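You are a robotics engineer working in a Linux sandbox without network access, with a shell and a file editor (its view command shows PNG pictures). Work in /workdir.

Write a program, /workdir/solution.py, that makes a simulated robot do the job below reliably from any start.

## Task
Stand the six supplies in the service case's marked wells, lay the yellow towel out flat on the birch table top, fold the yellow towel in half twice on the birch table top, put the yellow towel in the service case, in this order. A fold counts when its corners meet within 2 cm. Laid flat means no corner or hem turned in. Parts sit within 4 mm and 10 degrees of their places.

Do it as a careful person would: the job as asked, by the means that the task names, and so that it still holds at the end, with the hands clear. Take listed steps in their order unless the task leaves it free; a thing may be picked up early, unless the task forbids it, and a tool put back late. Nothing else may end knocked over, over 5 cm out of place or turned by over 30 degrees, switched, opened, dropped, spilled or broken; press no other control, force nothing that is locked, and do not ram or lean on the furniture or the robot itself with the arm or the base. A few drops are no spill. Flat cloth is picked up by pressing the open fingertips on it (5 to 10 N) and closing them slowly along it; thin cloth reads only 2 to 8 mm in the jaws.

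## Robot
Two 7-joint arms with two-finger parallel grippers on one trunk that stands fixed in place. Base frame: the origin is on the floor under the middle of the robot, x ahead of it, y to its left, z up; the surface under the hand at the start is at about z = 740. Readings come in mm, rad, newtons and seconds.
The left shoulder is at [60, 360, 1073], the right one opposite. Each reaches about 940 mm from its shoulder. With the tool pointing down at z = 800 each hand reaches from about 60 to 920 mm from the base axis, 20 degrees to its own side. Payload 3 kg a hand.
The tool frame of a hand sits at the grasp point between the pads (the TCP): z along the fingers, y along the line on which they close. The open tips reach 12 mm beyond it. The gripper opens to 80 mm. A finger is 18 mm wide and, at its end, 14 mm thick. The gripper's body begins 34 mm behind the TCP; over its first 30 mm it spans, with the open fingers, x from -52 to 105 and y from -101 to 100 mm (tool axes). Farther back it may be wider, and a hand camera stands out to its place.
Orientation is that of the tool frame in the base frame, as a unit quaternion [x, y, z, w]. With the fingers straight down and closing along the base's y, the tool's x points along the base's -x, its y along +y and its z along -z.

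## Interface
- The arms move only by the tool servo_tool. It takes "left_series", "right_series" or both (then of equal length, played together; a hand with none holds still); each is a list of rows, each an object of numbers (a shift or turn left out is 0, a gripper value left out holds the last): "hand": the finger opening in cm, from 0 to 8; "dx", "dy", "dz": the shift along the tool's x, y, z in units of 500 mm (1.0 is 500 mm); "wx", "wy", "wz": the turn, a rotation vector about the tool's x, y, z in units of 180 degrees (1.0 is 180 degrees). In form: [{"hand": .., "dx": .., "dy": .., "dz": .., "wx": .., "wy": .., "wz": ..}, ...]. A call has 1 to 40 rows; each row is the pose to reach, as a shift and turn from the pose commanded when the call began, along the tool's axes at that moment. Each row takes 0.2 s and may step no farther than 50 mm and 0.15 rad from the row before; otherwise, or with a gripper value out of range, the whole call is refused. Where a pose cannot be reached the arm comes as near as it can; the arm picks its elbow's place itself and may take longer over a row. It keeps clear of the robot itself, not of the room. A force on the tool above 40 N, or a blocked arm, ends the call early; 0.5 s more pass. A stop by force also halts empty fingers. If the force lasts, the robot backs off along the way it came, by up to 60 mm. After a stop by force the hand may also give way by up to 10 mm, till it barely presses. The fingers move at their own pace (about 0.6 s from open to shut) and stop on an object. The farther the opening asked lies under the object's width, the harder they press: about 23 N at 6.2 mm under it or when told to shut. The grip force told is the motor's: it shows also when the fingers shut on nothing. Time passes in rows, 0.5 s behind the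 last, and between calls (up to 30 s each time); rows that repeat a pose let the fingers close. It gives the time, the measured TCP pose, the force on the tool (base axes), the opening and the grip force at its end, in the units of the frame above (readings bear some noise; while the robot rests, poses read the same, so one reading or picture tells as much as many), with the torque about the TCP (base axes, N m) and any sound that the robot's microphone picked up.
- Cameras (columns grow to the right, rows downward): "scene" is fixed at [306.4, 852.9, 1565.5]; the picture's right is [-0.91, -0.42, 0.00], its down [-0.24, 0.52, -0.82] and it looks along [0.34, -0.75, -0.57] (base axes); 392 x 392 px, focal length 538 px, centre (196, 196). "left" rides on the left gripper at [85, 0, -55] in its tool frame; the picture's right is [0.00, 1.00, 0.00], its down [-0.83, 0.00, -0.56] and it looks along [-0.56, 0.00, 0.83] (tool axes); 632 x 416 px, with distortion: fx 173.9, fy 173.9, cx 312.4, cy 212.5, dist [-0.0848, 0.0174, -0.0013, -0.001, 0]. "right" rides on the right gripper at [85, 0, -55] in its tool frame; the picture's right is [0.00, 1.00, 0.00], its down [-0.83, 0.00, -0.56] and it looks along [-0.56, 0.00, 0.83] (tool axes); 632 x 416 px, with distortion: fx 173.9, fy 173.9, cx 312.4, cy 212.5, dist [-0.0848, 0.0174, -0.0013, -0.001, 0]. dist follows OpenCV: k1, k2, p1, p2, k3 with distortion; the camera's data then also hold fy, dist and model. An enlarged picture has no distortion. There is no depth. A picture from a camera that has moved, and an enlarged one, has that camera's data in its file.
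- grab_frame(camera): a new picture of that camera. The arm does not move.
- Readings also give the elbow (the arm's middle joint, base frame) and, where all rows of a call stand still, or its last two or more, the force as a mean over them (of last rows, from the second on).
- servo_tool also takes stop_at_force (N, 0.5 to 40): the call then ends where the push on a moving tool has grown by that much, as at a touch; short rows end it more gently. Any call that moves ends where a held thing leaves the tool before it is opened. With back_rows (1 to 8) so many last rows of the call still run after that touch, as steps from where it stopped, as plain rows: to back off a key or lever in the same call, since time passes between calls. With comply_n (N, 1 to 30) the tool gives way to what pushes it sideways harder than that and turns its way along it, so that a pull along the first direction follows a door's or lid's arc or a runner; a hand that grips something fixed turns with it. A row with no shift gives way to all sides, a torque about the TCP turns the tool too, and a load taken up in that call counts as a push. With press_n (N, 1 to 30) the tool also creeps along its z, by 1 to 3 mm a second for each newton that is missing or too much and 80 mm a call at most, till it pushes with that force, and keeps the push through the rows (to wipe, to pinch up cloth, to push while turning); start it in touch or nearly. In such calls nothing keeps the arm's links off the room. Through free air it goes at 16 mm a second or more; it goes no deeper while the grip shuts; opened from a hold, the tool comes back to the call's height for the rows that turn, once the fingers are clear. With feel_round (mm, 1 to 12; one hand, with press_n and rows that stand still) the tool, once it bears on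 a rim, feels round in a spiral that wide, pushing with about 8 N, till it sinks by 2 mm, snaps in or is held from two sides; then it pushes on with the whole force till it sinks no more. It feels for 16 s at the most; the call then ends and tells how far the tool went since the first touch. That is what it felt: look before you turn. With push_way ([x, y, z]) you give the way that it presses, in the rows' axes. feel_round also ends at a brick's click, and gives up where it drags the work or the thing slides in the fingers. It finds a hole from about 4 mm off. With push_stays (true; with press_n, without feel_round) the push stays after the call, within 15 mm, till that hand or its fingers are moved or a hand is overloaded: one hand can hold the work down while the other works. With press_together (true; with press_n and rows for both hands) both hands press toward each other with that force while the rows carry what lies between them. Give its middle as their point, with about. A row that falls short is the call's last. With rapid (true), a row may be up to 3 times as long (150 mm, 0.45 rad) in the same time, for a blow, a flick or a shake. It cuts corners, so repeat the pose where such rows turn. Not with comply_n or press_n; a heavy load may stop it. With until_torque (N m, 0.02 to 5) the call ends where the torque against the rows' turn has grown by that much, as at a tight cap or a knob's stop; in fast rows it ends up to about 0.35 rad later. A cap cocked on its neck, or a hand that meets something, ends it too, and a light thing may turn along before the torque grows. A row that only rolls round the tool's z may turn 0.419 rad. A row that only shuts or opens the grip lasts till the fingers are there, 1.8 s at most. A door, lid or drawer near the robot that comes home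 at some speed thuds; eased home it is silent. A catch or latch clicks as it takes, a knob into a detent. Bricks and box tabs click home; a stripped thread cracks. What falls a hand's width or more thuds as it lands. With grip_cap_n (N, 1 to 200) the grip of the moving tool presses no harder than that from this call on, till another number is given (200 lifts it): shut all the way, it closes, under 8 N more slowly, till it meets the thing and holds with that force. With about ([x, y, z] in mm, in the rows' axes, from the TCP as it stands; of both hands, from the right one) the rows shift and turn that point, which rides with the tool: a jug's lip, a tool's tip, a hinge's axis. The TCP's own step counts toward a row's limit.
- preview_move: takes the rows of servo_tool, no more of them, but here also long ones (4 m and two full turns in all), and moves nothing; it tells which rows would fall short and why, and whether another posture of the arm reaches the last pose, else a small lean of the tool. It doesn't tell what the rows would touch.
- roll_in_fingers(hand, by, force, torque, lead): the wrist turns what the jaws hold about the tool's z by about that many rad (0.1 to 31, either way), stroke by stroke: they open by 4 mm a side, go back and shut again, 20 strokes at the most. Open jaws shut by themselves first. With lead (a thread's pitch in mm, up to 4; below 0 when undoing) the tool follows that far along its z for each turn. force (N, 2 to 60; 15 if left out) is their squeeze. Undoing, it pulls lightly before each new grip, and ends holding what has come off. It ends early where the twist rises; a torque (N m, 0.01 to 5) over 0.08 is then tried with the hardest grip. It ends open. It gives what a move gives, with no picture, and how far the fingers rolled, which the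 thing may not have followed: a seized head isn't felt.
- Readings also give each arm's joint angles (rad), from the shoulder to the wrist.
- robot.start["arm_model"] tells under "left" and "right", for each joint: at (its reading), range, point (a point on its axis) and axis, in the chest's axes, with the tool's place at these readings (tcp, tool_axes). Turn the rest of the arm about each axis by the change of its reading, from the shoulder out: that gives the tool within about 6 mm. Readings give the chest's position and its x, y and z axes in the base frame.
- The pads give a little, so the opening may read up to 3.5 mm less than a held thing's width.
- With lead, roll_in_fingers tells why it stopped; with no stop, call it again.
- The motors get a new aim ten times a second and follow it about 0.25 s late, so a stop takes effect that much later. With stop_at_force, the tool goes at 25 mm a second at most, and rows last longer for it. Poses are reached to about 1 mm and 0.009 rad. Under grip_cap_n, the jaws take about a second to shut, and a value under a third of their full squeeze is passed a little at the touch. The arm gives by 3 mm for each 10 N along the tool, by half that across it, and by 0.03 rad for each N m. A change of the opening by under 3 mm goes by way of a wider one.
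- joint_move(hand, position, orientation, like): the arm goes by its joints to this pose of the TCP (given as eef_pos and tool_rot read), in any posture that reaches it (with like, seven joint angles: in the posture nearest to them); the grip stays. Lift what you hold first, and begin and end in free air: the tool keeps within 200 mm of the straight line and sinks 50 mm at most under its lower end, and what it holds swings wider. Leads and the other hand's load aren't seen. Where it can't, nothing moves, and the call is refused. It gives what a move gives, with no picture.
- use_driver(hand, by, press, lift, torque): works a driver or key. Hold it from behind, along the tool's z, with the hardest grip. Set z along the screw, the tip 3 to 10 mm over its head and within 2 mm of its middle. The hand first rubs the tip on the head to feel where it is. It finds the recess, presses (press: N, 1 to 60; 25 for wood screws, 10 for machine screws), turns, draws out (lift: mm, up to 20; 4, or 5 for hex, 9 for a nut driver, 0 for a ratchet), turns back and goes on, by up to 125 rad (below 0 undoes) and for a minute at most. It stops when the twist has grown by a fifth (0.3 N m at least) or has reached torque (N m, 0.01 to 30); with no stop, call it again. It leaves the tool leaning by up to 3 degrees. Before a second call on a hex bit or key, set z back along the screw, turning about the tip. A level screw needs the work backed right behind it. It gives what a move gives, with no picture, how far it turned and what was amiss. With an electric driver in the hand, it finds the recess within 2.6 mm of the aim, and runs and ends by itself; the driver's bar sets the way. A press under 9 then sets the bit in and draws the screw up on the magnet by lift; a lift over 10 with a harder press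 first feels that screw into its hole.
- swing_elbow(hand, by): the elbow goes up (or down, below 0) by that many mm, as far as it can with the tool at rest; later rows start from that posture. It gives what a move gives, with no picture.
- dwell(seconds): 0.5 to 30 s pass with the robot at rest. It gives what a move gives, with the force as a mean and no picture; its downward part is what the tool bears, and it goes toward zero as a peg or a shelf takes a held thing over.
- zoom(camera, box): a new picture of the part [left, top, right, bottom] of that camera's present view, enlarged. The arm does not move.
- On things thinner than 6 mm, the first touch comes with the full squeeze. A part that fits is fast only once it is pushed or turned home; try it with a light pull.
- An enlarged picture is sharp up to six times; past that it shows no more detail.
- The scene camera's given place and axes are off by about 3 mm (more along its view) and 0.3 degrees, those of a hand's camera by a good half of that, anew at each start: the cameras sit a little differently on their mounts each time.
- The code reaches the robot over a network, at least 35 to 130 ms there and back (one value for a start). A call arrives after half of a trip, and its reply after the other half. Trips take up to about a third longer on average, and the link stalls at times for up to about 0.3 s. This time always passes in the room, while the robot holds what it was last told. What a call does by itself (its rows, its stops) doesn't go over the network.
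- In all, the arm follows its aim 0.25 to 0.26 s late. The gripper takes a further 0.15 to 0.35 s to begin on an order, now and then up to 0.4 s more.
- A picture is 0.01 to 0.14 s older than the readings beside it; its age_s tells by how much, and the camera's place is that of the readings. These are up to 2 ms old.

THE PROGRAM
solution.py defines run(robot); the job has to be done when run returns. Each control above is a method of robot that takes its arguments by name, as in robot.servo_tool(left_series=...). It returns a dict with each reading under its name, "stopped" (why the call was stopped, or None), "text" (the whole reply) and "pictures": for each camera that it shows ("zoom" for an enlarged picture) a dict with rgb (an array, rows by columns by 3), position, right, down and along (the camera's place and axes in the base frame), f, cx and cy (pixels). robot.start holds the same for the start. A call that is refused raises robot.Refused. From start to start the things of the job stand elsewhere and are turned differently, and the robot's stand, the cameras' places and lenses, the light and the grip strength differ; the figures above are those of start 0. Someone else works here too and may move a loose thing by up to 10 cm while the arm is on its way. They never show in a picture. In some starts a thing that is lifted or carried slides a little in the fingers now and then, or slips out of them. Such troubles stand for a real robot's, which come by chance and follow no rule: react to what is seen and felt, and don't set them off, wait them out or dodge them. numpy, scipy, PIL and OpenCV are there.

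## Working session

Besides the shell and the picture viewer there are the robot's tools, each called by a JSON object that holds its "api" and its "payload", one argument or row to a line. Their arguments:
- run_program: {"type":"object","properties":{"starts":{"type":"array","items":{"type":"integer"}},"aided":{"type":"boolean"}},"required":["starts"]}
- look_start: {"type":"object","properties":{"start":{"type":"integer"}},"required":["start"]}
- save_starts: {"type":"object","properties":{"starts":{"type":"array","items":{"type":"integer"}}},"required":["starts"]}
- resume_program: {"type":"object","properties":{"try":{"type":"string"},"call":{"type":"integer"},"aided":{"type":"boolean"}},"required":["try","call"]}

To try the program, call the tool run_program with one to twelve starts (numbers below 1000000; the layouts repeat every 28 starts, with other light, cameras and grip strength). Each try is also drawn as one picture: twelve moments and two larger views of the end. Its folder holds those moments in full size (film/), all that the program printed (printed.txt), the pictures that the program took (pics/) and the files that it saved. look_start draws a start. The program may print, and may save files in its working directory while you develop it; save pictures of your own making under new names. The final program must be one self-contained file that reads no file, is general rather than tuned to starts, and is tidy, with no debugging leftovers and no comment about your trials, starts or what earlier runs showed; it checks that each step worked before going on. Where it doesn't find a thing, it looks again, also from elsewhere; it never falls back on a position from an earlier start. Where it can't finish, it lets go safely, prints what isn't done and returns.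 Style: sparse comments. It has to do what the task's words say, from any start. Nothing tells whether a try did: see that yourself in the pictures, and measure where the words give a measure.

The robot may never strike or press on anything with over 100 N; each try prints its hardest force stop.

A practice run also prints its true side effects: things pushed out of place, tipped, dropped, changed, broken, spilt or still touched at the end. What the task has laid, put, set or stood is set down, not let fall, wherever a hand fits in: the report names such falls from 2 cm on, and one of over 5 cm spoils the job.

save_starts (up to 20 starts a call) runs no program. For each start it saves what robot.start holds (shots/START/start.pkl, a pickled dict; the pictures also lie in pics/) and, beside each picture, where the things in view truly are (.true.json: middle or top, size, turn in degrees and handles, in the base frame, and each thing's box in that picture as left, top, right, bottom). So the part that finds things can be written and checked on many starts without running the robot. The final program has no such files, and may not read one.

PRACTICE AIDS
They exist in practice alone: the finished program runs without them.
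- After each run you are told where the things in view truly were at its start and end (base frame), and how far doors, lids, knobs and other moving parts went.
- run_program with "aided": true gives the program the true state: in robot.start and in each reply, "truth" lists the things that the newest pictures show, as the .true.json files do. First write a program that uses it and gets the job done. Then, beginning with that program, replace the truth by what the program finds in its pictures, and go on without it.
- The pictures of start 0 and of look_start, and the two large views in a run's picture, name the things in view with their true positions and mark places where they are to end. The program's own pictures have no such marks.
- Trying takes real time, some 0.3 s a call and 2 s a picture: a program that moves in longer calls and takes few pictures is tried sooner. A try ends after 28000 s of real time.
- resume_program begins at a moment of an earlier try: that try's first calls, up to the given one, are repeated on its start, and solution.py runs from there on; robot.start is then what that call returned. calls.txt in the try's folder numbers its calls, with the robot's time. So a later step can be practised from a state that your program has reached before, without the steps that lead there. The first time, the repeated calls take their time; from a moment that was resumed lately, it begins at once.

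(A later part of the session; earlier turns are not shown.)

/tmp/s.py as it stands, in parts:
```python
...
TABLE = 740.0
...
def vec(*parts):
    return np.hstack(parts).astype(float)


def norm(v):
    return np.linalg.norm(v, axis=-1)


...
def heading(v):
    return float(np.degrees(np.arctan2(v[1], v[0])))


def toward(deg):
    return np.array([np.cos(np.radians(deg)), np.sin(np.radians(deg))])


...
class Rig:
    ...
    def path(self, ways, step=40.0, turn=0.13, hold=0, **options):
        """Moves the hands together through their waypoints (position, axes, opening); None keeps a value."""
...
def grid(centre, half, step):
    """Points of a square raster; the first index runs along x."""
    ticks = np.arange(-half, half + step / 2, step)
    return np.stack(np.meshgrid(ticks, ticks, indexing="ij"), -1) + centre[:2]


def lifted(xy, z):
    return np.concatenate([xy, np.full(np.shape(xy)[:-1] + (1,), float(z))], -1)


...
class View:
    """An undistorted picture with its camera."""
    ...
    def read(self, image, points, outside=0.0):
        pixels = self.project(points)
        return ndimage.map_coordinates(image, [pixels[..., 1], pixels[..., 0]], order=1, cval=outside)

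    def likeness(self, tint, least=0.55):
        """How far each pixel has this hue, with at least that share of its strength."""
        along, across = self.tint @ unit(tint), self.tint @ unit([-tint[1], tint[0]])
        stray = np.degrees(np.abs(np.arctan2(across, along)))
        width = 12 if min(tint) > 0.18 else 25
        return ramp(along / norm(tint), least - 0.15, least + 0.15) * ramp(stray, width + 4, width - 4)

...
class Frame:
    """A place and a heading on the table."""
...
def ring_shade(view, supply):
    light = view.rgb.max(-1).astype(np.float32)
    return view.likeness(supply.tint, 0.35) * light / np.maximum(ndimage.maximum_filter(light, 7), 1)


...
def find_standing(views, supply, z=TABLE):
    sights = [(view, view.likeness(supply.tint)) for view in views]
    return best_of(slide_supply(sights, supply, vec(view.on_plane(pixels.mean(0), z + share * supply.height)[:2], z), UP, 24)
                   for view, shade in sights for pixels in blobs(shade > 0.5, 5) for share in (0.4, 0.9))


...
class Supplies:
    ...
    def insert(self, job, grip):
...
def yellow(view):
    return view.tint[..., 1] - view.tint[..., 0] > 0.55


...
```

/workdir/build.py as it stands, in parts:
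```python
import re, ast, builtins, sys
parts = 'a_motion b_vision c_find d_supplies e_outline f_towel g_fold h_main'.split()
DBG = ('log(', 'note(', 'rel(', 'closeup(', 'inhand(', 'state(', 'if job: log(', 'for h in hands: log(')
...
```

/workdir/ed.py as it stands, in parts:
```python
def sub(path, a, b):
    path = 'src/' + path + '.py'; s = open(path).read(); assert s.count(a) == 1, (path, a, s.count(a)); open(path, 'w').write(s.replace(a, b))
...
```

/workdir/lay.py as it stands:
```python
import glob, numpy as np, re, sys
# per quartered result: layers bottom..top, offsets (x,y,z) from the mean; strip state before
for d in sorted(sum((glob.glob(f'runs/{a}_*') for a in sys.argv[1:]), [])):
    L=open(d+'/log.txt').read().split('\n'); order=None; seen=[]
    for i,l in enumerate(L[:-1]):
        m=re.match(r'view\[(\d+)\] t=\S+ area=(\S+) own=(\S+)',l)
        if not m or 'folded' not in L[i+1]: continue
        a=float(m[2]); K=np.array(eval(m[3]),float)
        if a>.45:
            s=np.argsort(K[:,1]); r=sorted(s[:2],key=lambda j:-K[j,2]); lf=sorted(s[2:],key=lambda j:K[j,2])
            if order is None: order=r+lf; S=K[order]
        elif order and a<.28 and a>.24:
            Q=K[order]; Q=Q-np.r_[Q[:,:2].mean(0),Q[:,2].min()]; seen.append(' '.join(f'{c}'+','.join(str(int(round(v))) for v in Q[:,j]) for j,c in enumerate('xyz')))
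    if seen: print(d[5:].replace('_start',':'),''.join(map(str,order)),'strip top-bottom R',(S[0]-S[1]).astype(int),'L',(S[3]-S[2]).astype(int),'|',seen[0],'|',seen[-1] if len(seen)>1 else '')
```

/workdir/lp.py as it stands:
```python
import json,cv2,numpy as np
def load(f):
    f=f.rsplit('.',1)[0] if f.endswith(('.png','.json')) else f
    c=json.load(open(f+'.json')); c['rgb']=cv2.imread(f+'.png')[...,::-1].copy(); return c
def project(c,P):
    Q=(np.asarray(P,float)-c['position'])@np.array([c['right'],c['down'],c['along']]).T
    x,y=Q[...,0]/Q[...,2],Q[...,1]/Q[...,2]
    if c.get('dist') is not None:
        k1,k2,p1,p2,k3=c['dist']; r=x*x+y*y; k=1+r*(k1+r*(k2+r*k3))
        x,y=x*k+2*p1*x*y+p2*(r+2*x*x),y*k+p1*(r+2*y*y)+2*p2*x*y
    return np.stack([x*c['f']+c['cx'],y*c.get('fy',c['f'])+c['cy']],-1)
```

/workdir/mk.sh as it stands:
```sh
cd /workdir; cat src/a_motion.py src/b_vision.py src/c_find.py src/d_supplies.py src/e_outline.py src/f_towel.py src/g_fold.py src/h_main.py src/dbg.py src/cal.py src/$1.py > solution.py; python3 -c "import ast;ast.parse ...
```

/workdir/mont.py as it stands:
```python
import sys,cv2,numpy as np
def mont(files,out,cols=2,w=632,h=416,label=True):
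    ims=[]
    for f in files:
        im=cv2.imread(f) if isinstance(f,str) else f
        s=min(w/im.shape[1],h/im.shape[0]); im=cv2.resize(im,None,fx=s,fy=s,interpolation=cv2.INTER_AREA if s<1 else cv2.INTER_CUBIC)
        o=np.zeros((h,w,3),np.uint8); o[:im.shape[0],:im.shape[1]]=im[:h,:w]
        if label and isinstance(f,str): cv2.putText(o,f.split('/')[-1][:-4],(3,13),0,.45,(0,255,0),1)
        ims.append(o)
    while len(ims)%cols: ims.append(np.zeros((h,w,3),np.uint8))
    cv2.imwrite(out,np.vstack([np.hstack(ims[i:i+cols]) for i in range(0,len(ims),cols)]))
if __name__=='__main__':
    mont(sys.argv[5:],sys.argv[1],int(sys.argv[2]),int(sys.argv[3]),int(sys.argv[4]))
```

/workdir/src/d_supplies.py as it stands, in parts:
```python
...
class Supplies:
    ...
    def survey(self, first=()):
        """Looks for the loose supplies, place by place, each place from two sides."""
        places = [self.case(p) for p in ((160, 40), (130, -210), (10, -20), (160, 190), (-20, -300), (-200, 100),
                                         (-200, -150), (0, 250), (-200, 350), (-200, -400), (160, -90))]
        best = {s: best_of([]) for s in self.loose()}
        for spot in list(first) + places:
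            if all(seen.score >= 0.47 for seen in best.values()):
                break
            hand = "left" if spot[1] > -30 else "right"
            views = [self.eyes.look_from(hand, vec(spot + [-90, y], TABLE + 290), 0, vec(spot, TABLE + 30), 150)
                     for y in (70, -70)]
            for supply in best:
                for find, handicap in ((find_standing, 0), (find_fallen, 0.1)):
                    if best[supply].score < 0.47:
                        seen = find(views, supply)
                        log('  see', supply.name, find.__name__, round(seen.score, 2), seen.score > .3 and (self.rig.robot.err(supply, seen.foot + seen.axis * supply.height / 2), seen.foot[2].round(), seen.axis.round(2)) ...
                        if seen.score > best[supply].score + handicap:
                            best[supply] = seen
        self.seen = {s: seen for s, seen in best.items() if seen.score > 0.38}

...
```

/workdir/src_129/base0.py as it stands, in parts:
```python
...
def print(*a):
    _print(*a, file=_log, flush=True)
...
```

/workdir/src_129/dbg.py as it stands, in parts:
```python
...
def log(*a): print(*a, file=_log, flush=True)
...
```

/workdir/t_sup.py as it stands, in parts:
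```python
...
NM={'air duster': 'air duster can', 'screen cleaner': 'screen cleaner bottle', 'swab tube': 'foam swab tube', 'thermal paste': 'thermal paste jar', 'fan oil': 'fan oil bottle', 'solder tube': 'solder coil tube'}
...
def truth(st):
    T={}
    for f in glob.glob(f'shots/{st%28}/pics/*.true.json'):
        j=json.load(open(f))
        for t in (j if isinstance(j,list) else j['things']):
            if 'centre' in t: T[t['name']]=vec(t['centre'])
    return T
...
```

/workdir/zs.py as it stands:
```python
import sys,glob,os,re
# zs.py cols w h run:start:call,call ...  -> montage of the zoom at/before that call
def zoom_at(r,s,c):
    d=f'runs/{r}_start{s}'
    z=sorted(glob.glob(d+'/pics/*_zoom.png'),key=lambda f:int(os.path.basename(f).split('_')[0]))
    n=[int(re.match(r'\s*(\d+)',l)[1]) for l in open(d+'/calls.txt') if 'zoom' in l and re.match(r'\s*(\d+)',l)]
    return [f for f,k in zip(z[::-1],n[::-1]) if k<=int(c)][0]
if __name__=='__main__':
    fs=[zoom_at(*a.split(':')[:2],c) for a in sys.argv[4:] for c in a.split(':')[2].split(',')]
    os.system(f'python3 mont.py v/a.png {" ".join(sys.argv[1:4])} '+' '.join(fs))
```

```bash
cd /workdir && cat runs/129_start9/pics/017_zoom.json | tr -d ' \n' | cut -c1-400; echo; python3 - <<'E'
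from ed import *
sub('b_vision','''    def likeness(self, tint, least=0.55):
        """How far each pixel has this hue, with at least that share of its strength."""''','''    def likeness(self, tint, pale=False):
        """How far each pixel has this colour; yellow and orange must match more closely, being near the wood's."""''')
sub('b_vision','''        width = 12 if min(tint) > 0.18 else 25
''','''        width, least = (12, 0.35 if pale else 0.55) if min(tint) > 0.18 else (25, 0.37)
''')
s=open('src/c_find.py').read().replace('supply.tint, 0.35)','supply.tint, pale=True)'); open('src/c_find.py','w').write(s)
E
python3 build.py /tmp/s2.py; cat > t_sup2.py <<'E'
import sys,glob; sys.path.insert(0,'/tmp')
import s as A, s2 as B, numpy as np, re, os
from lp import load
from t_sup import truth, NM
# all zooms of the supplies stage and the in-well check: best standing score near truth vs away from it, old and new
out={}
for d in sorted(glob.glob('runs/129_*')):
    L=open(d+'/log.txt').read(); T=truth(int(d.split('start')[1]))
    cal={h:(A.vec([float(a) for a in o.split()]),A.vec([float(a) for a in c.split()])) for h,o,c in re.findall(r'calib (\w+) \[(.*?)\] \[(.*?)\]',L)}
    z=sorted(glob.glob(d+'/pics/*_zoom.png'),key=lambda f:int(os.path.basename(f).split('_')[0]))
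    cs=np.array(re.findall(r'case \(array\(\[(.*?),(.*?)\]',L)[0],float)
    for f in z[3:26]:
        c=load(f); h='left' if c['position'][1]>-40 else 'right'
        for k,s in enumerate(A.SUPPLIES):
            if k in (2,3) or NM[s.name] not in T: continue
            row=[]
            for M in (A,B):
                r=M.find_standing([M.View(c,*cal[h])],s)
                ok=r.score>0 and min(A.norm(r.foot[:2]-T[NM[s.name]][:2]),A.norm(r.foot[:2]-cs-s.well))
                row.append((r.score,ok))
            out.setdefault(s.name,[]).append(row)
for n,r in out.items():
    r=np.array(r,float)
    for j in (0,1):
        near=r[:,j,1]<8; sc=r[:,j,0]
        print(n,j,'true',np.percentile(sc[near&(sc>0)],[10,50]).round(2),'false',np.sort(sc[~near])[-5:].round(2), r[:,j,1][~near][np.argsort(sc[~near])[-5:]].round())
E
timeout 560 python3 t_sup2.py
```

```text
{"position":[660.7,-99.9,1031.1],"right":[0.0035,1.0,-0.0009],"down":[0.8353,-0.0024,0.5498],"along":[0.5498,-0.0027,-0.8353],"f":318.6,"cx":441.3,"cy":328.5,"age_s":0.039}

undefined {'trouble'}
unused defs []
1532 lines
air duster 0 true [0.3  0.54] false [0.32 0.32 0.36 0.55 0.61] [58.  9. 52. 14.  9.]
air duster 1 true [0.31 0.66] false [0.33 0.33 0.33 0.54 0.62] [ 16.  52. 146.  12.   9.]
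screen cleaner 0 true [0.29 0.74] false [0.26 0.27 0.31 0.33 0.36] [87. 55. 53. 95. 10.]
screen cleaner 1 true [0.3  0.77] false [0.28 0.29 0.31 0.32 0.35] [51. 54. 53. 26. 10.]
fan oil 0 true [0.39 0.75] false [0.34 0.37 0.42 0.43 0.67] [ 54. 219.  66.  49.   9.]
fan oil 1 true [0.36 0.81] false [0.3  0.42 0.44 0.44 0.67] [214.  49. 219.  66.   9.]
solder tube 0 true [0.46 0.78] false [0.31 0.32 0.33 0.35 0.36] [35. 30. 42. 17. 37.]
solder tube 1 true [0.49 0.86] false [0.33 0.34 0.34 0.34 0.35] [18. 12. 10. 12. 42.]
```

```bash
cd /workdir && sed -i 's/if seen.score > 0.38}/if seen.score > 0.33}/' src/d_supplies.py; python3 zs.py 4 400 330 129:15:438,464,505,517,556,570 129:17:468 129:4:530; grep -A14 'view\[441\]' runs/129_start15/log.txt | cut -c1-170
```

```text
view[441] t=858.4 area=0.257 own=[[554,16,748],[548,19,748],[545,15,755],[561,10,755]] open=0.25 top=769.0 
  worth [('c2:2', 0.8), ('c3:148', 0.8), ('c3:222', 0.9), ('c1:156', 0.9)] 0 151 153
  options []
  seen [548.  18.] c1:1
 pinch right 0.02 [] 4.2
view[464] t=906.1 area=0.310 own=[[448,-31,741],[439,-53,741],[417,-286,750],[433,-273,751]] open=0.32 top=780.0 
  seen [397.  54.] c0:99
 pinch left 0.02 [] 2.7
   [485] stopped in row 19 (left hand): the force on the tool changed by as much as was asked; the commanded pose now lies on the row's line, as far along as the tool got
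 taut 297 2.9 3.6 [None, 0]
   rel [[23,111,-92],[8,62,-173],[4,-198,-13],[15,-185,-18]] pairs=[96,18,305,305,320,292]
   [488] stopped in row 16 (right hand): the force on the tool changed by as much as was asked; the commanded pose now lies on the row's line, as far along as the tool go
 taut 299 2.5 3.4 [None, 0]
   rel [[-2,113,-85],[-8,62,-168],[8,-199,-12],[16,-186,-18]] pairs=[98,16,304,307,321,291]
view[505] t=1000.0 area=0.313 own=[[363,-76,743],[444,-107,760],[368,-377,750],[376,-363,748]] open=0.32 top=775.0 
```

View /workdir/v/a.png

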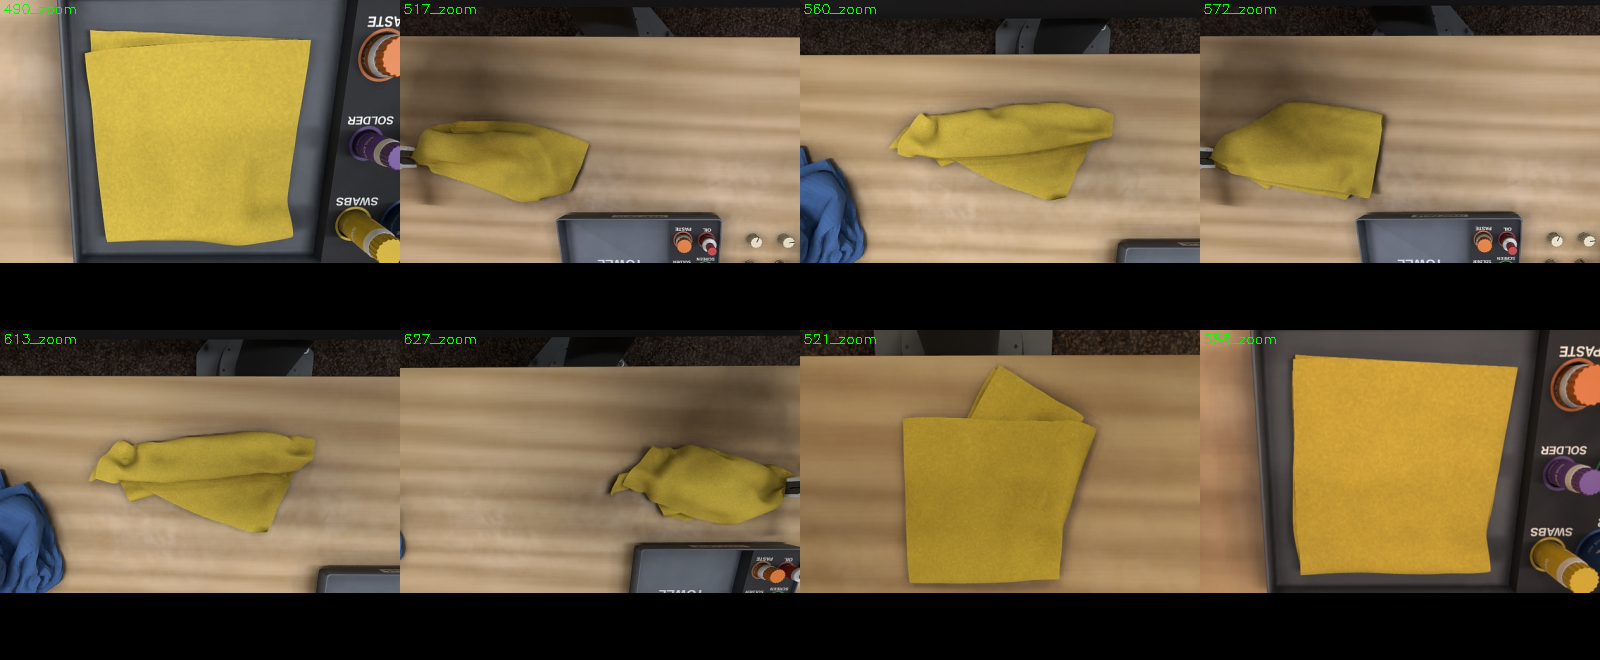

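```bash
cd /workdir && cat > trail.py <<'E'
import glob,pickle,re,sys,numpy as np
rows=[]
for d in sorted(sum((glob.glob(f'runs/{a}_*') for a in sys.argv[1:]),[])):
    N=pickle.load(open(d+'/notes.pkl','rb')); T=re.split(r'(?m)^view',open(d+'/log.txt').read())[1:]
    for i in range(1,len(T)):
        if 'worth' in T[i-1] and ' hem ' not in T[i-1] and 'pinch' in T[i-1] and 'curls' not in T[i-1] and 'worth' not in T[i]:
            h,f,g=re.findall(r'pinch (.)\w+ (\S+) .*\] (\S+)',T[i-1])[-1]; side=1 if h=='l' else -1
            P=N[i][1]; tip=P[(P[:,1]*side).argmin()]; K=np.array(N[i][2]['own_corners'])
            near=np.sort(np.linalg.norm(K[:,:2]-tip,axis=1))[:2]; held=np.sort(abs(K[:,1]-240*side))[:2]
            j=next((j for j in range(i+1,len(T)) if 'worth' in T[j]),None)
            rows.append((int(240-tip[1]*side),d[5:].replace('_start',':'),f,g,held.astype(int).tolist(),near.astype(int).tolist(),re.findall(r'taut (\d+)',''.join(T[i:j])),j and re.search(r'area=(\S+)',T[j])[1][1:4]))
for r in sorted(rows): print(re.sub(r"[',()]","",str(r)))
E
python3 trail.py 119 122 125 129
```

```text
Traceback (most recent call last):
  File "/workdir/trail.py", line 4, in <module>
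    N=pickle.load(open(d+'/notes.pkl','rb')); T=re.split(r'(?m)^view',open(d+'/log.txt').read())[1:]
                  ~~~~^^^^^^^^^^^^^^^^^^^^^
FileNotFoundError: [Errno 2] No such file or directory: 'runs/129_start9/notes.pkl'
```

```bash
cd /workdir && sed -i "s/^    N=pickle/    if not glob.glob(d+'\/notes.pkl'): continue\n    N=pickle/" trail.py && python3 trail.py 119 122 125 129
```

```text
137 119:1 0.11 4.7 [45 46] [90 92] [] .19
157 119:1 0.11 5.0 [74 78] [62 73] [] .18
162 125:17 0.19 4.3 [38 73] [101 125] [] .24
169 119:1 0.11 4.7 [52 53] [83 83] [] .20
229 119:8 0.11 3.0 [29 32] [122 122] [] .29
230 119:8 0.11 1.9 [128 157] [5 13] [] .30
242 129:17 0.19 3.4 [28 182] [5 51] [] .28
251 119:1 0.08 3.0 [113 120] [13 98] [] .32
256 125:17 0.19 1.9 [92 96] [10 44] [] .24
258 129:17 0.02 3.5 [44 61] [91 152] [] .33
263 122:11 0.11 3.1 [3 38] [24 175] [] .32
264 125:1 0.19 2.0 [78 80] [33 45] [] .31
266 119:8 4 3.2 [31 37] [125 156] [] .34
267 125:1 0.02 3.3 [28 46] [112 126] [] .32
270 122:7 0.11 3.2 [38 154] [38 77] [] .33
273 129:17 0.15 3.0 [16 42] [37 156] [] .31
276 125:1 0.15 2.4 [22 207] [60 162] [] .35
280 119:8 0.02 2.4 [51 55] [40 54] [252 249] .40
280 122:11 0.11 2.1 [88 180] [2 44] [258 255] .43
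283 125:17 0.19 2.1 [39 141] [9 113] [338 270] .95
286 122:12 0.11 1.7 [9 217] [28 86] [261 261] .70
291 129:15 0.15 2.6 [26 41] [118 137] [299 301] .32
295 129:15 0.02 4.2 [33 46] [99 115] [297 299] .31
295 129:15 0.15 1.9 [46 95] [9 16] [291 291] None
300 129:4 4 2.6 [26 212] [23 54] [359 307] .94
304 122:6 0.11 3.5 [25 152] [22 99] [350 288] .97
305 125:1 0.19 2.4 [17 156] [1 106] [332] None
307 119:10 0.08 2.9 [8 199] [25 95] [323 249] .83
308 129:17 0.11 1.9 [17 202] [9 123] [367 264] .93
311 125:14 0.19 1.8 [15 207] [7 125] [362 276] .88
312 122:11 0.11 2.0 [62 220] [26 29] [298 299] .23
318 125:14 0.11 3.7 [7 211] [14 103] [335 216] .48
319 119:4 4 3.7 [5 160] [39 148] [322 233] .52
327 122:5 4 2.8 [13 129] [12 85] [330 271] .81
327 129:4 0.11 1.7 [44 179] [28 143] [316] .46
333 122:9 0.11 3.4 [23 190] [30 86] [347 269] .99
335 119:13 0.08 1.9 [16 203] [2 156] [354 270] .93
337 122:5 0.11 2.6 [27 160] [3 160] [359 256] .62
337 129:17 0.11 2.5 [46 142] [2 128] [334 248] .77
338 125:0 0.11 1.9 [27 93] [12 94] [347 229] .52
338 125:1 0.08 2.1 [23 172] [27 99] [367 225] .77
338 129:0 0.11 2.1 [31 126] [13 121] [350 242] .60
340 129:17 0.11 3.3 [33 224] [2 124] [344 285] .47
342 119:2 0.11 2.2 [35 150] [14 57] [341 276] .00
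342 125:16 0.08 2.1 [49 209] [11 135] [365 262] .86
342 129:15 0.11 1.8 [32 111] [7 90] [370 240] .66
343 119:8 0.11 2.4 [20 132] [9 100] [379 264] .83
344 122:7 0.11 2.2 [2 108] [3 91] [338 261] .95
348 119:1 0.08 2.3 [19 178] [15 92] [356 232] .92
352 125:0 0.02 2.2 [40 180] [3 161] [] None
358 122:11 0.11 2.2 [9 148] [5 217] [376 243] .71
359 125:0 0.02 2.7 [7 184] [1 127] [365 291] .99
360 119:4 0.11 1.7 [33 115] [4 104] [366 262] .63
360 125:3 0.04 1.9 [13 251] [2 119] [362 312] .64
365 119:13 0.04 2.5 [24 219] [3 133] [377 255] .95
365 125:3 8 2.7 [28 220] [11 145] [391 289] .99
367 119:10 0.02 3.1 [39 187] [25 184] [385 293] .89
371 129:0 4 2.6 [15 102] [2 186] [377 266] .99
376 125:16 0.02 2.9 [42 165] [3 172] [387 316] .16
376 129:13 4 2.8 [27 185] [2 171] [387 292] .99
377 125:17 0.11 1.7 [23 160] [1 144] [395 272] .95
379 122:11 0.11 2.1 [22 159] [4 182] [394 238] .50
```

```bash
cd /workdir; sed -n '/view\[353\]/,/view\[468\]/p' runs/129_start17/log.txt | grep -v 'notch\|folded\|strip' | sed 's/ //g; s/open=.*//' | cut -c1-140; for s in 0 4 13 15; do grep -A1 ' ridge\| grip' runs/129_start$s/log.txt | grep rel | tail -2 | sed 's/ //g'; done; python3 zs.py 4 400 270 129:17:363,367,369,386,434,438,440,458
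```

```text
view[353]t=689.3area=0.503own=[[340,-109,741],[243,188,741],[242,188,743],[342,-103,753]]
[359]stoppedinrow3(righthand):theforceonthetoolpasseditslimitat40N(thereadingsarefromafterthestop);thecommandedposeisnowthemeasuredone
bear[(752.2,3.11)]
level754.8
bear[(754.0,5.43)]
rel[[34,-33,22],[11,-46,12]][[152,-74,-19],[-149,-79,-19],[-150,-79,-17],[148,-70,-7]]pairs=[300,298,2,13,301,297]
bear[(755.2,3.48),(755.5,7.74)]
rel[[151,-65,-14],[-144,-75,-14],[-145,-75,-12],[143,-63,-3]]pairs=[295,288,2,14,296,287]
ridge[2.8,2.0]
rel[[145,-62,-42],[-144,-68,-42],[-137,-72,-42],[133,-61,-31]]pairs=[288,271,7,16,282,277]
bear[(755.3,3.85),(755.5,5.82)]
bear[(755.0,4.52),(755.1,4.86)]
view[422]t=797.3area=0.513own=[[348,-110,741],[244,186,741],[242,192,742],[349,-103,751]]
bear[(752.3,2.64)]
level754.9
bear[(753.4,5.23)]
rel[[35,-35,22],[3,-33,9]][[158,-73,-18],[-147,-79,-18],[-153,-78,-17],[151,-71,-7]]pairs=[306,304,6,14,312,298]
bear[(755.1,5.57),(755.4,7.12)]
rel[[154,-66,-14],[-144,-72,-14],[-150,-70,-13],[143,-65,-3]]pairs=[298,293,6,16,304,287]
ridge[5.9,2.5]
rel[[150,-60,-43],[-142,-69,-43],[-136,-75,-43],[133,-64,-33]]pairs=[292,270,8,19,286,275]
grip[5.9,2.5][[39,-32,25],[7,-30,12]]
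rel[[150,-60,-43],[-142,-69,-43],[-136,-75,-43],[133,-64,-33]]pairs=[292,270,8,19,286,275]
view[468]t=874.7area=0.301own=[[248,57,741],[246,63,743],[291,-29,741],[292,-21,741]]
rel[[-138,-75,-39],[136,-73,-40],[138,-76,-42],[-139,-78,-42]]pairs=[274,278,4,4,276,275]
rel[[-138,-75,-39],[136,-73,-40],[138,-76,-42],[-139,-78,-42]]pairs=[274,278,4,4,276,275]
rel[[-136,-75,-39],[130,-79,-41],[134,-78,-42],[-138,-76,-42]]pairs=[266,272,5,3,271,268]
rel[[-136,-75,-39],[130,-79,-41],[134,-78,-42],[-138,-76,-42]]pairs=[266,272,5,3,271,268]
rel[[139,-76,-43],[133,-73,-34],[-136,-77,-41],[-136,-77,-43]]pairs=[11,2,269,275,275,269]
rel[[139,-76,-43],[133,-73,-34],[-136,-77,-41],[-136,-77,-43]]pairs=[11,2,269,275,275,269]
rel[[135,-72,-37],[135,-73,-38],[-139,-73,-39],[-136,-74,-38]]pairs=[2,3,274,271,274,271]
rel[[135,-72,-37],[135,-73,-38],[-139,-73,-39],[-136,-74,-38]]pairs=[2,3,274,271,274,271]
```

View /workdir/v/a.png

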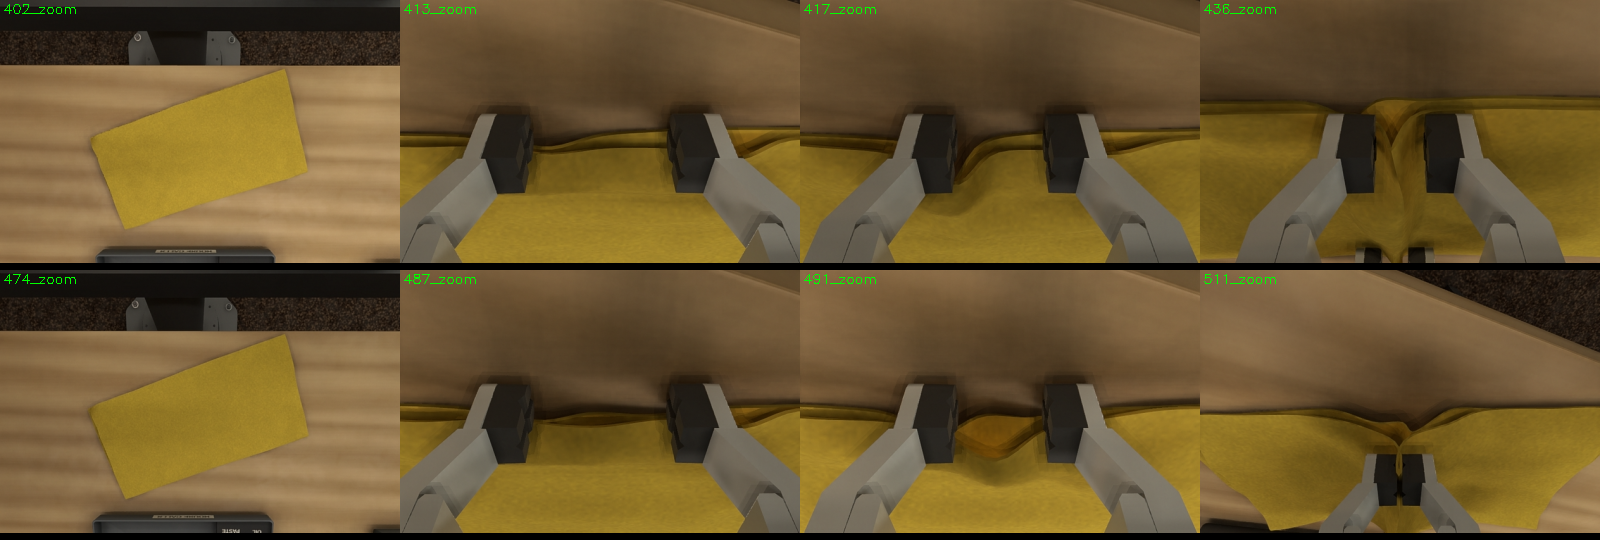

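```bash
cd /workdir && grep -h 'ridge\|notch\|level' runs/128_*/log.txt; for s in 0 4 13 15; do grep -B1 level runs/129_start$s/log.txt | tr -d '\n '; done; echo; python3 - <<'E'
import glob,os,re,json
fs=[]
for s in (17,4,13):
    d=f'runs/129_start{s}'
    z=sorted(glob.glob(d+'/pics/*_zoom.png'),key=lambda f:int(os.path.basename(f).split('_')[0]))
    c=[f for f in z if (lambda p:p[2]<830 and p[0]<260)(json.load(open(f[:-3]+'json'))['position'])]
    fs+=c[-6:]
import cv2,numpy as np
ims=[cv2.resize(cv2.imread(f)[100:330,136:496],(270,172)) for f in fs]
cv2.imwrite('v/a.png',np.vstack([np.hstack(ims[k:k+6]) for k in (0,6,12)]))
E
```

```text
  level 755.8
 ridge [6.9, 3.2]
  notch [ 7  8 10 11 13 15 17 16 16 16 17 14 14 14 13 13 12 11 10 10 10] 17
bear[(752.6,1.98)]level755.6bear[(752.2,2.36)]level754.8bear[(752.4,3.17)]level755.6bear[(752.2,2.34)]level754.8
```

View /workdir/v/a.png

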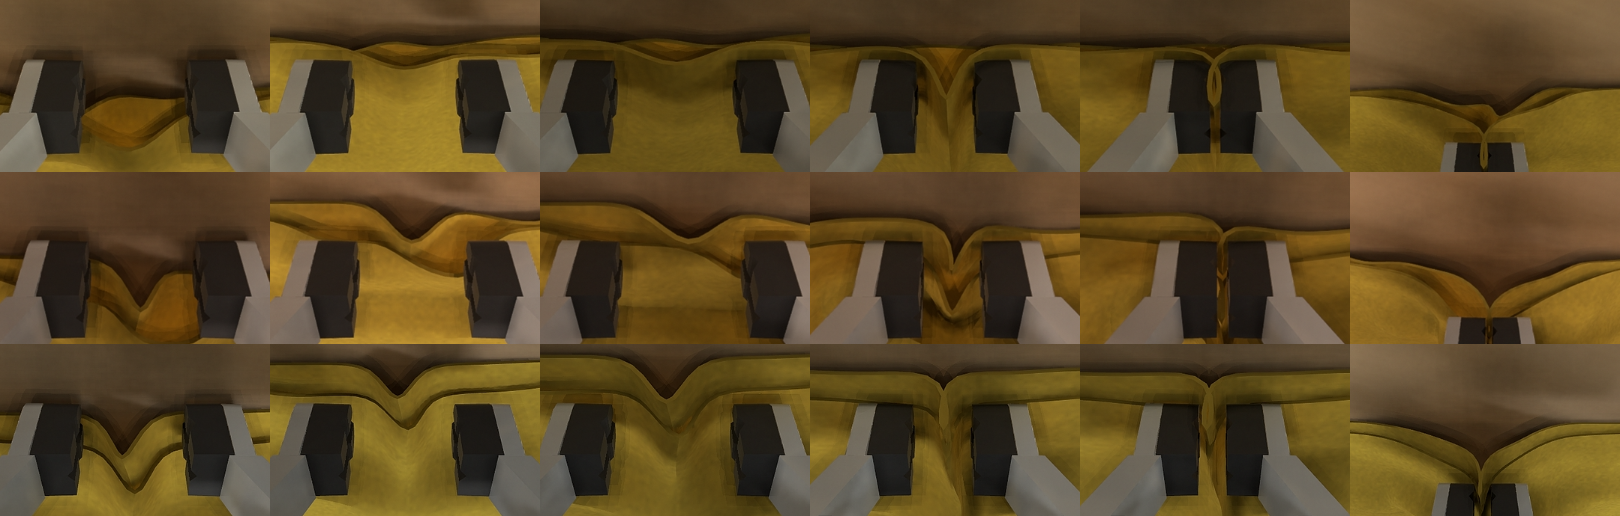

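```bash
cd /workdir && cat > t_ruck.py <<'E'
import sys,glob,os,re,json; sys.path.insert(0,'/tmp')
from s2 import *
from lp import load
for d in sorted(sum((glob.glob(f'runs/{a}_*') for a in sys.argv[1:]),[])):
    L=open(d+'/log.txt').read()
    cal={h:(vec([float(a) for a in o.split()]),vec([float(a) for a in c.split()])) for h,o,c in re.findall(r'calib (\w+) \[(.*?)\] \[(.*?)\]',L)}.get('right',(np.zeros(3),np.zeros(2)))
    z=sorted(glob.glob(d+'/pics/*_zoom.png'),key=lambda f:int(os.path.basename(f).split('_')[0]))
    c=[f for f in z if (lambda p:p['position'][2]<845 and p['position'][0]<280 and p['f']>500)(json.load(open(f[:-3]+'json')))]
    for k,f in enumerate(c):
        if k%6>2: continue
        v=View(load(f),*cal); line=heading(v.axes[0])-90; hems=vec(load(f)['position'])[:2]+85.5*toward(line)
        b=(v.read(np.float32(yellow(v)), lifted(Frame(hems, line)(grid(vec(15, 0), 40, 1)), TABLE)) > 0.5).argmax(0)-25
        print(d[5:] if k%6==0 else '  ',k%6,*(b[22:59:4] if k%6<2 else b[::4]))
E
python3 t_ruck.py 129 128 | tail -21
```

```text
128_start7 0 1 1 1 1 1 1 1 1 1 1
   1 23 6 6 5 6 3 2 1 1 41
   2 1 1 1 1 1 2 3 7 8 11 9 4 2 1 1 1 1 1 1 1 1
129_start0 0 2 2 1 1 1 1 1 1 1 0
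   1 45 4 2 4 9 18 13 4 1 25
   2 1 1 1 1 1 1 1 1 2 6 10 14 9 3 1 0 0 -1 -1 -1 -1
129_start13 0 0 0 0 1 0 0 0 0 0 0
   1 34 2 4 12 19 10 4 1 1 25
   2 -1 -1 -1 -1 -1 -1 -1 1 5 12 13 7 2 0 -1 -1 -1 -1 -2 -2 -2
129_start15 0 3 3 3 2 2 2 2 1 1 1
   1 38 4 5 8 19 19 10 4 2 23
   2 3 3 3 4 4 4 4 5 7 13 18 12 6 3 2 1 1 1 1 1 1
129_start17 0 15 14 13 11 10 9 8 7 7 7
   1 38 25 17 12 9 8 7 7 6 25
   2 9 9 9 11 15 51 29 22 15 11 9 8 7 7 6 6 6 6 6 5 5
129_start17 0 15 14 13 12 12 12 12 12 13 13
   1 41 18 14 12 12 12 13 14 13 25
   2 8 9 10 10 11 13 13 12 10 10 10 11 11 12 11 10 10 9 8 7 7
129_start4 0 4 4 5 5 5 5 6 6 7 8
   1 40 5 7 12 23 22 12 10 9 27
   2 2 2 2 2 2 2 3 5 9 15 19 18 13 8 7 7 8 9 10 10 11
```

```bash
cd /workdir; python3 lay.py 129 125 122; python3 zs.py 4 400 270 129:0:382 129:4:491 129:13:347 129:15:399; grep -B12 -A6 'REFUSED' runs/129_start4/log.txt | cut -c1-150 | sed 's/ //g' | tail -12
```

```text
122:12 2301 strip top-bottom R [ 0 -2  3] L [ 1 -2  2] | x5,0,-4,0 y1,-1,-1,1 z0,1,1,4 | x2,-2,-2,2 y0,-2,1,2 z0,1,3,5
122:9 1230 strip top-bottom R [0 0 2] L [0 0 2] | x8,-2,-4,-2 y-3,2,1,-1 z0,0,2,4 | x1,-2,-5,5 y-3,0,1,3 z0,1,2,5
125:1 0123 strip top-bottom R [0 1 2] L [-1  3  1] | x6,1,-3,-3 y-4,0,2,1 z1,0,0,1 | x2,0,-2,0 y-3,1,2,0 z0,1,2,3
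125:14 2103 strip top-bottom R [ 1 -1 11] L [ 4 -5 10] | x2,-2,-8,8 y-2,0,2,1 z0,8,9,16 | x0,-2,-6,9 y-4,-1,2,3 z0,11,12,19
125:16 1032 strip top-bottom R [ 2  2 10] L [0 1 7] | x4,-3,-3,2 y2,1,-2,-2 z0,1,3,8 | x0,-2,-2,4 y3,2,-2,-4 z0,1,3,8
125:3 1032 strip top-bottom R [10  7 18] L [ 0 -3 10] | x5,6,-7,-5 y0,-2,2,2 z0,1,0,11 | x1,2,-8,4 y-5,-5,4,6 z0,1,4,14
129:0 1230 strip top-bottom R [3 0 2] L [ 0 -2  4] | x8,-2,-4,-2 y2,0,-1,-1 z0,1,3,6 | x2,-1,-3,2 y2,0,0,0 z0,2,3,7
129:13 1032 strip top-bottom R [2 4 9] L [0 2 1] | x10,-4,-4,-4 y0,-1,1,-1 z0,0,2,3 | x1,-3,-2,4 y-2,-2,3,1 z0,2,3,5
129:15 0123 strip top-bottom R [ 1 -1  1] L [ 0 -2  1] | x5,0,-4,-1 y3,2,-2,-2 z0,2,5,6 | x2,-4,-7,9 y1,4,0,-5 z0,0,7,7
129:4 1230 strip top-bottom R [0 4 2] L [0 2 3] | x13,-4,-5,-3 y-2,2,0,-1 z0,0,1,6 | x6,-1,-4,-1 y-2,2,0,0 z0,0,2,6
[216]stoppedinrow21(lefthand):theforceonthetoolchangedbyasmuchaswasasked;thecommandedposenowliesontherow'sline,asfara
taut3161.74.2[0,None]
rel[[-35,-82,-177],[6,-200,0],[-24,5,-162],[-25,168,-65]]pairs=[217,190,263,274,89,375]
view[222]t=396.1area=0.473own=[[281,-49,744],[459,-134,768],[293,50,742],[423,222,748]]open=0.45top=804.0
[223]lefthandoutofreach,approachedasfarasthearmcan:row6(row6:thearmwouldmeettheotherarm;shortby7.0mmand0.017rad)
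REFUSEDjoint_moveitfoundnowaythere;nothingmoved
[224]lefthandoutofreach,approachedasfarasthearmcan:row1(row1:thearmwouldmeettheotherarm;shortby30.0mmand0.035rad)
seen[282.-49.]c0:1
[226]lefthandoutofreach,approachedasfarasthearmcan:row2(row2:thearmwouldmeettheotherarm;shortby20.0mmand0.017rad)
[229]lefthandoutofreach,approachedasfarasthearmcan:row2(row2:thearmwouldmeettheotherarm;shortby4.0mmand0.0rad)
view[233]t=412.3area=0.462own=[[281,-49,744],[483,-143,746],[293,50,743],[423,222,748]]open=0.47top=795.0
worth[('c0:4',0.9),('c1:4',0.8),('c3:78',-0.8),('c3:1',0.7)]17891
```

View /workdir/v/a.png

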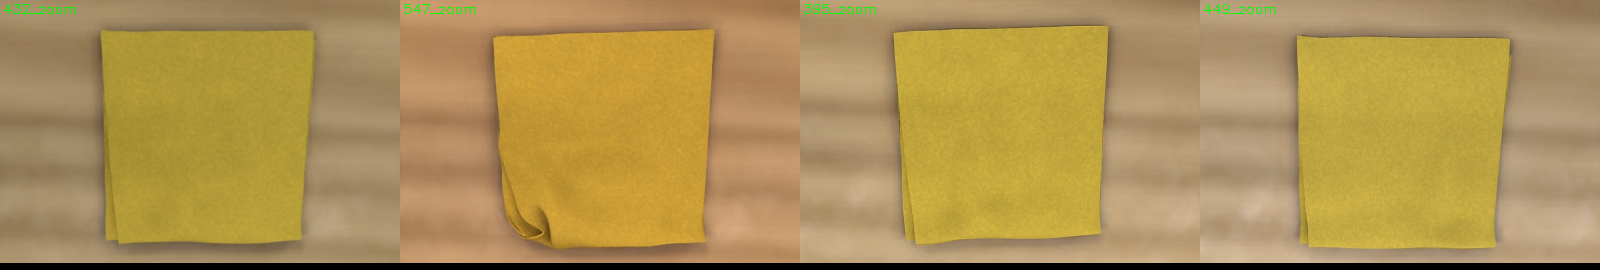

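```bash
cd /workdir && cat > acts.py <<'E'
import glob,re,sys
rows={}
for d in sorted(sum((glob.glob(f'runs/{a}_*') for a in sys.argv[1:]),[])):
    T=re.split(r'(?m)^view',open(d+'/log.txt').read())[1:]
    W=[i for i,t in enumerate(T) if 'worth' in t]
    for i,j in zip(W,W[1:]):
        s=''.join(T[i:j])
        if 'folded' in s or 'options' not in s: continue
        a,b=(float(re.search(r'area=(\S+)',T[k])[1]) for k in (i,j))
        h=re.search(r' hem (\S+) (\S+) (\S+)',s); t=re.findall(r'taut (\d+)',s)
        rows.setdefault('hem'+h[1] if h else 'heap',[]).append((a,b,(h[3]+'/' if h else '')+(t[-1] if t else '')))
for k,r in rows.items(): print(k,' '.join(f'{a*100:.0f}>{b*100:.0f}({t})' for a,b,t in sorted(r) if k!='heap' or a>.4))
E
python3 acts.py 119 122 125 129
```

```text
heap 44>50(238) 46>94(307) 47>28() 48>89(276) 50>72(243) 52>35() 52>99(291) 62>81(271) 65>52(233) 65>99(266)
hem1 60>65(310/258) 63>62(291/) 63>65(287/237) 66>70(284/247) 69>69(278/) 71>101(312/282) 72>69(273/251) 77>100(280/289) 81>100(315/263) 83>88(285/301) 87>92(299/276) 88>90(305/275) 88>101(308/293) 89>92(311/288) 89>99(311/280) 93>101(306/300) 93>100(312/293) 94>100(316/296) 95>100(312/293) 96>80(309/293) 96>99(314/299) 97>101(312/296) 97>101(308/297) 98>98(300/280) 98>101(308/281) 98>95(307/295) 99>88(313/266) 99>86(314/255) 99>100(311/295) 100>101(309/300) 100>101(314/297) 101>97(314/263)
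hem-1 52>99(292/281) 70>93(280/260) 77>89(308/225) 83>98(312/299) 86>101(312/297) 92>101(316/291) 95>100(312/291) 98>98(313/289) 99>101(307/289) 99>80(317/294) 101>99(312/) 101>101(311/293) 101>96(315/282)
```

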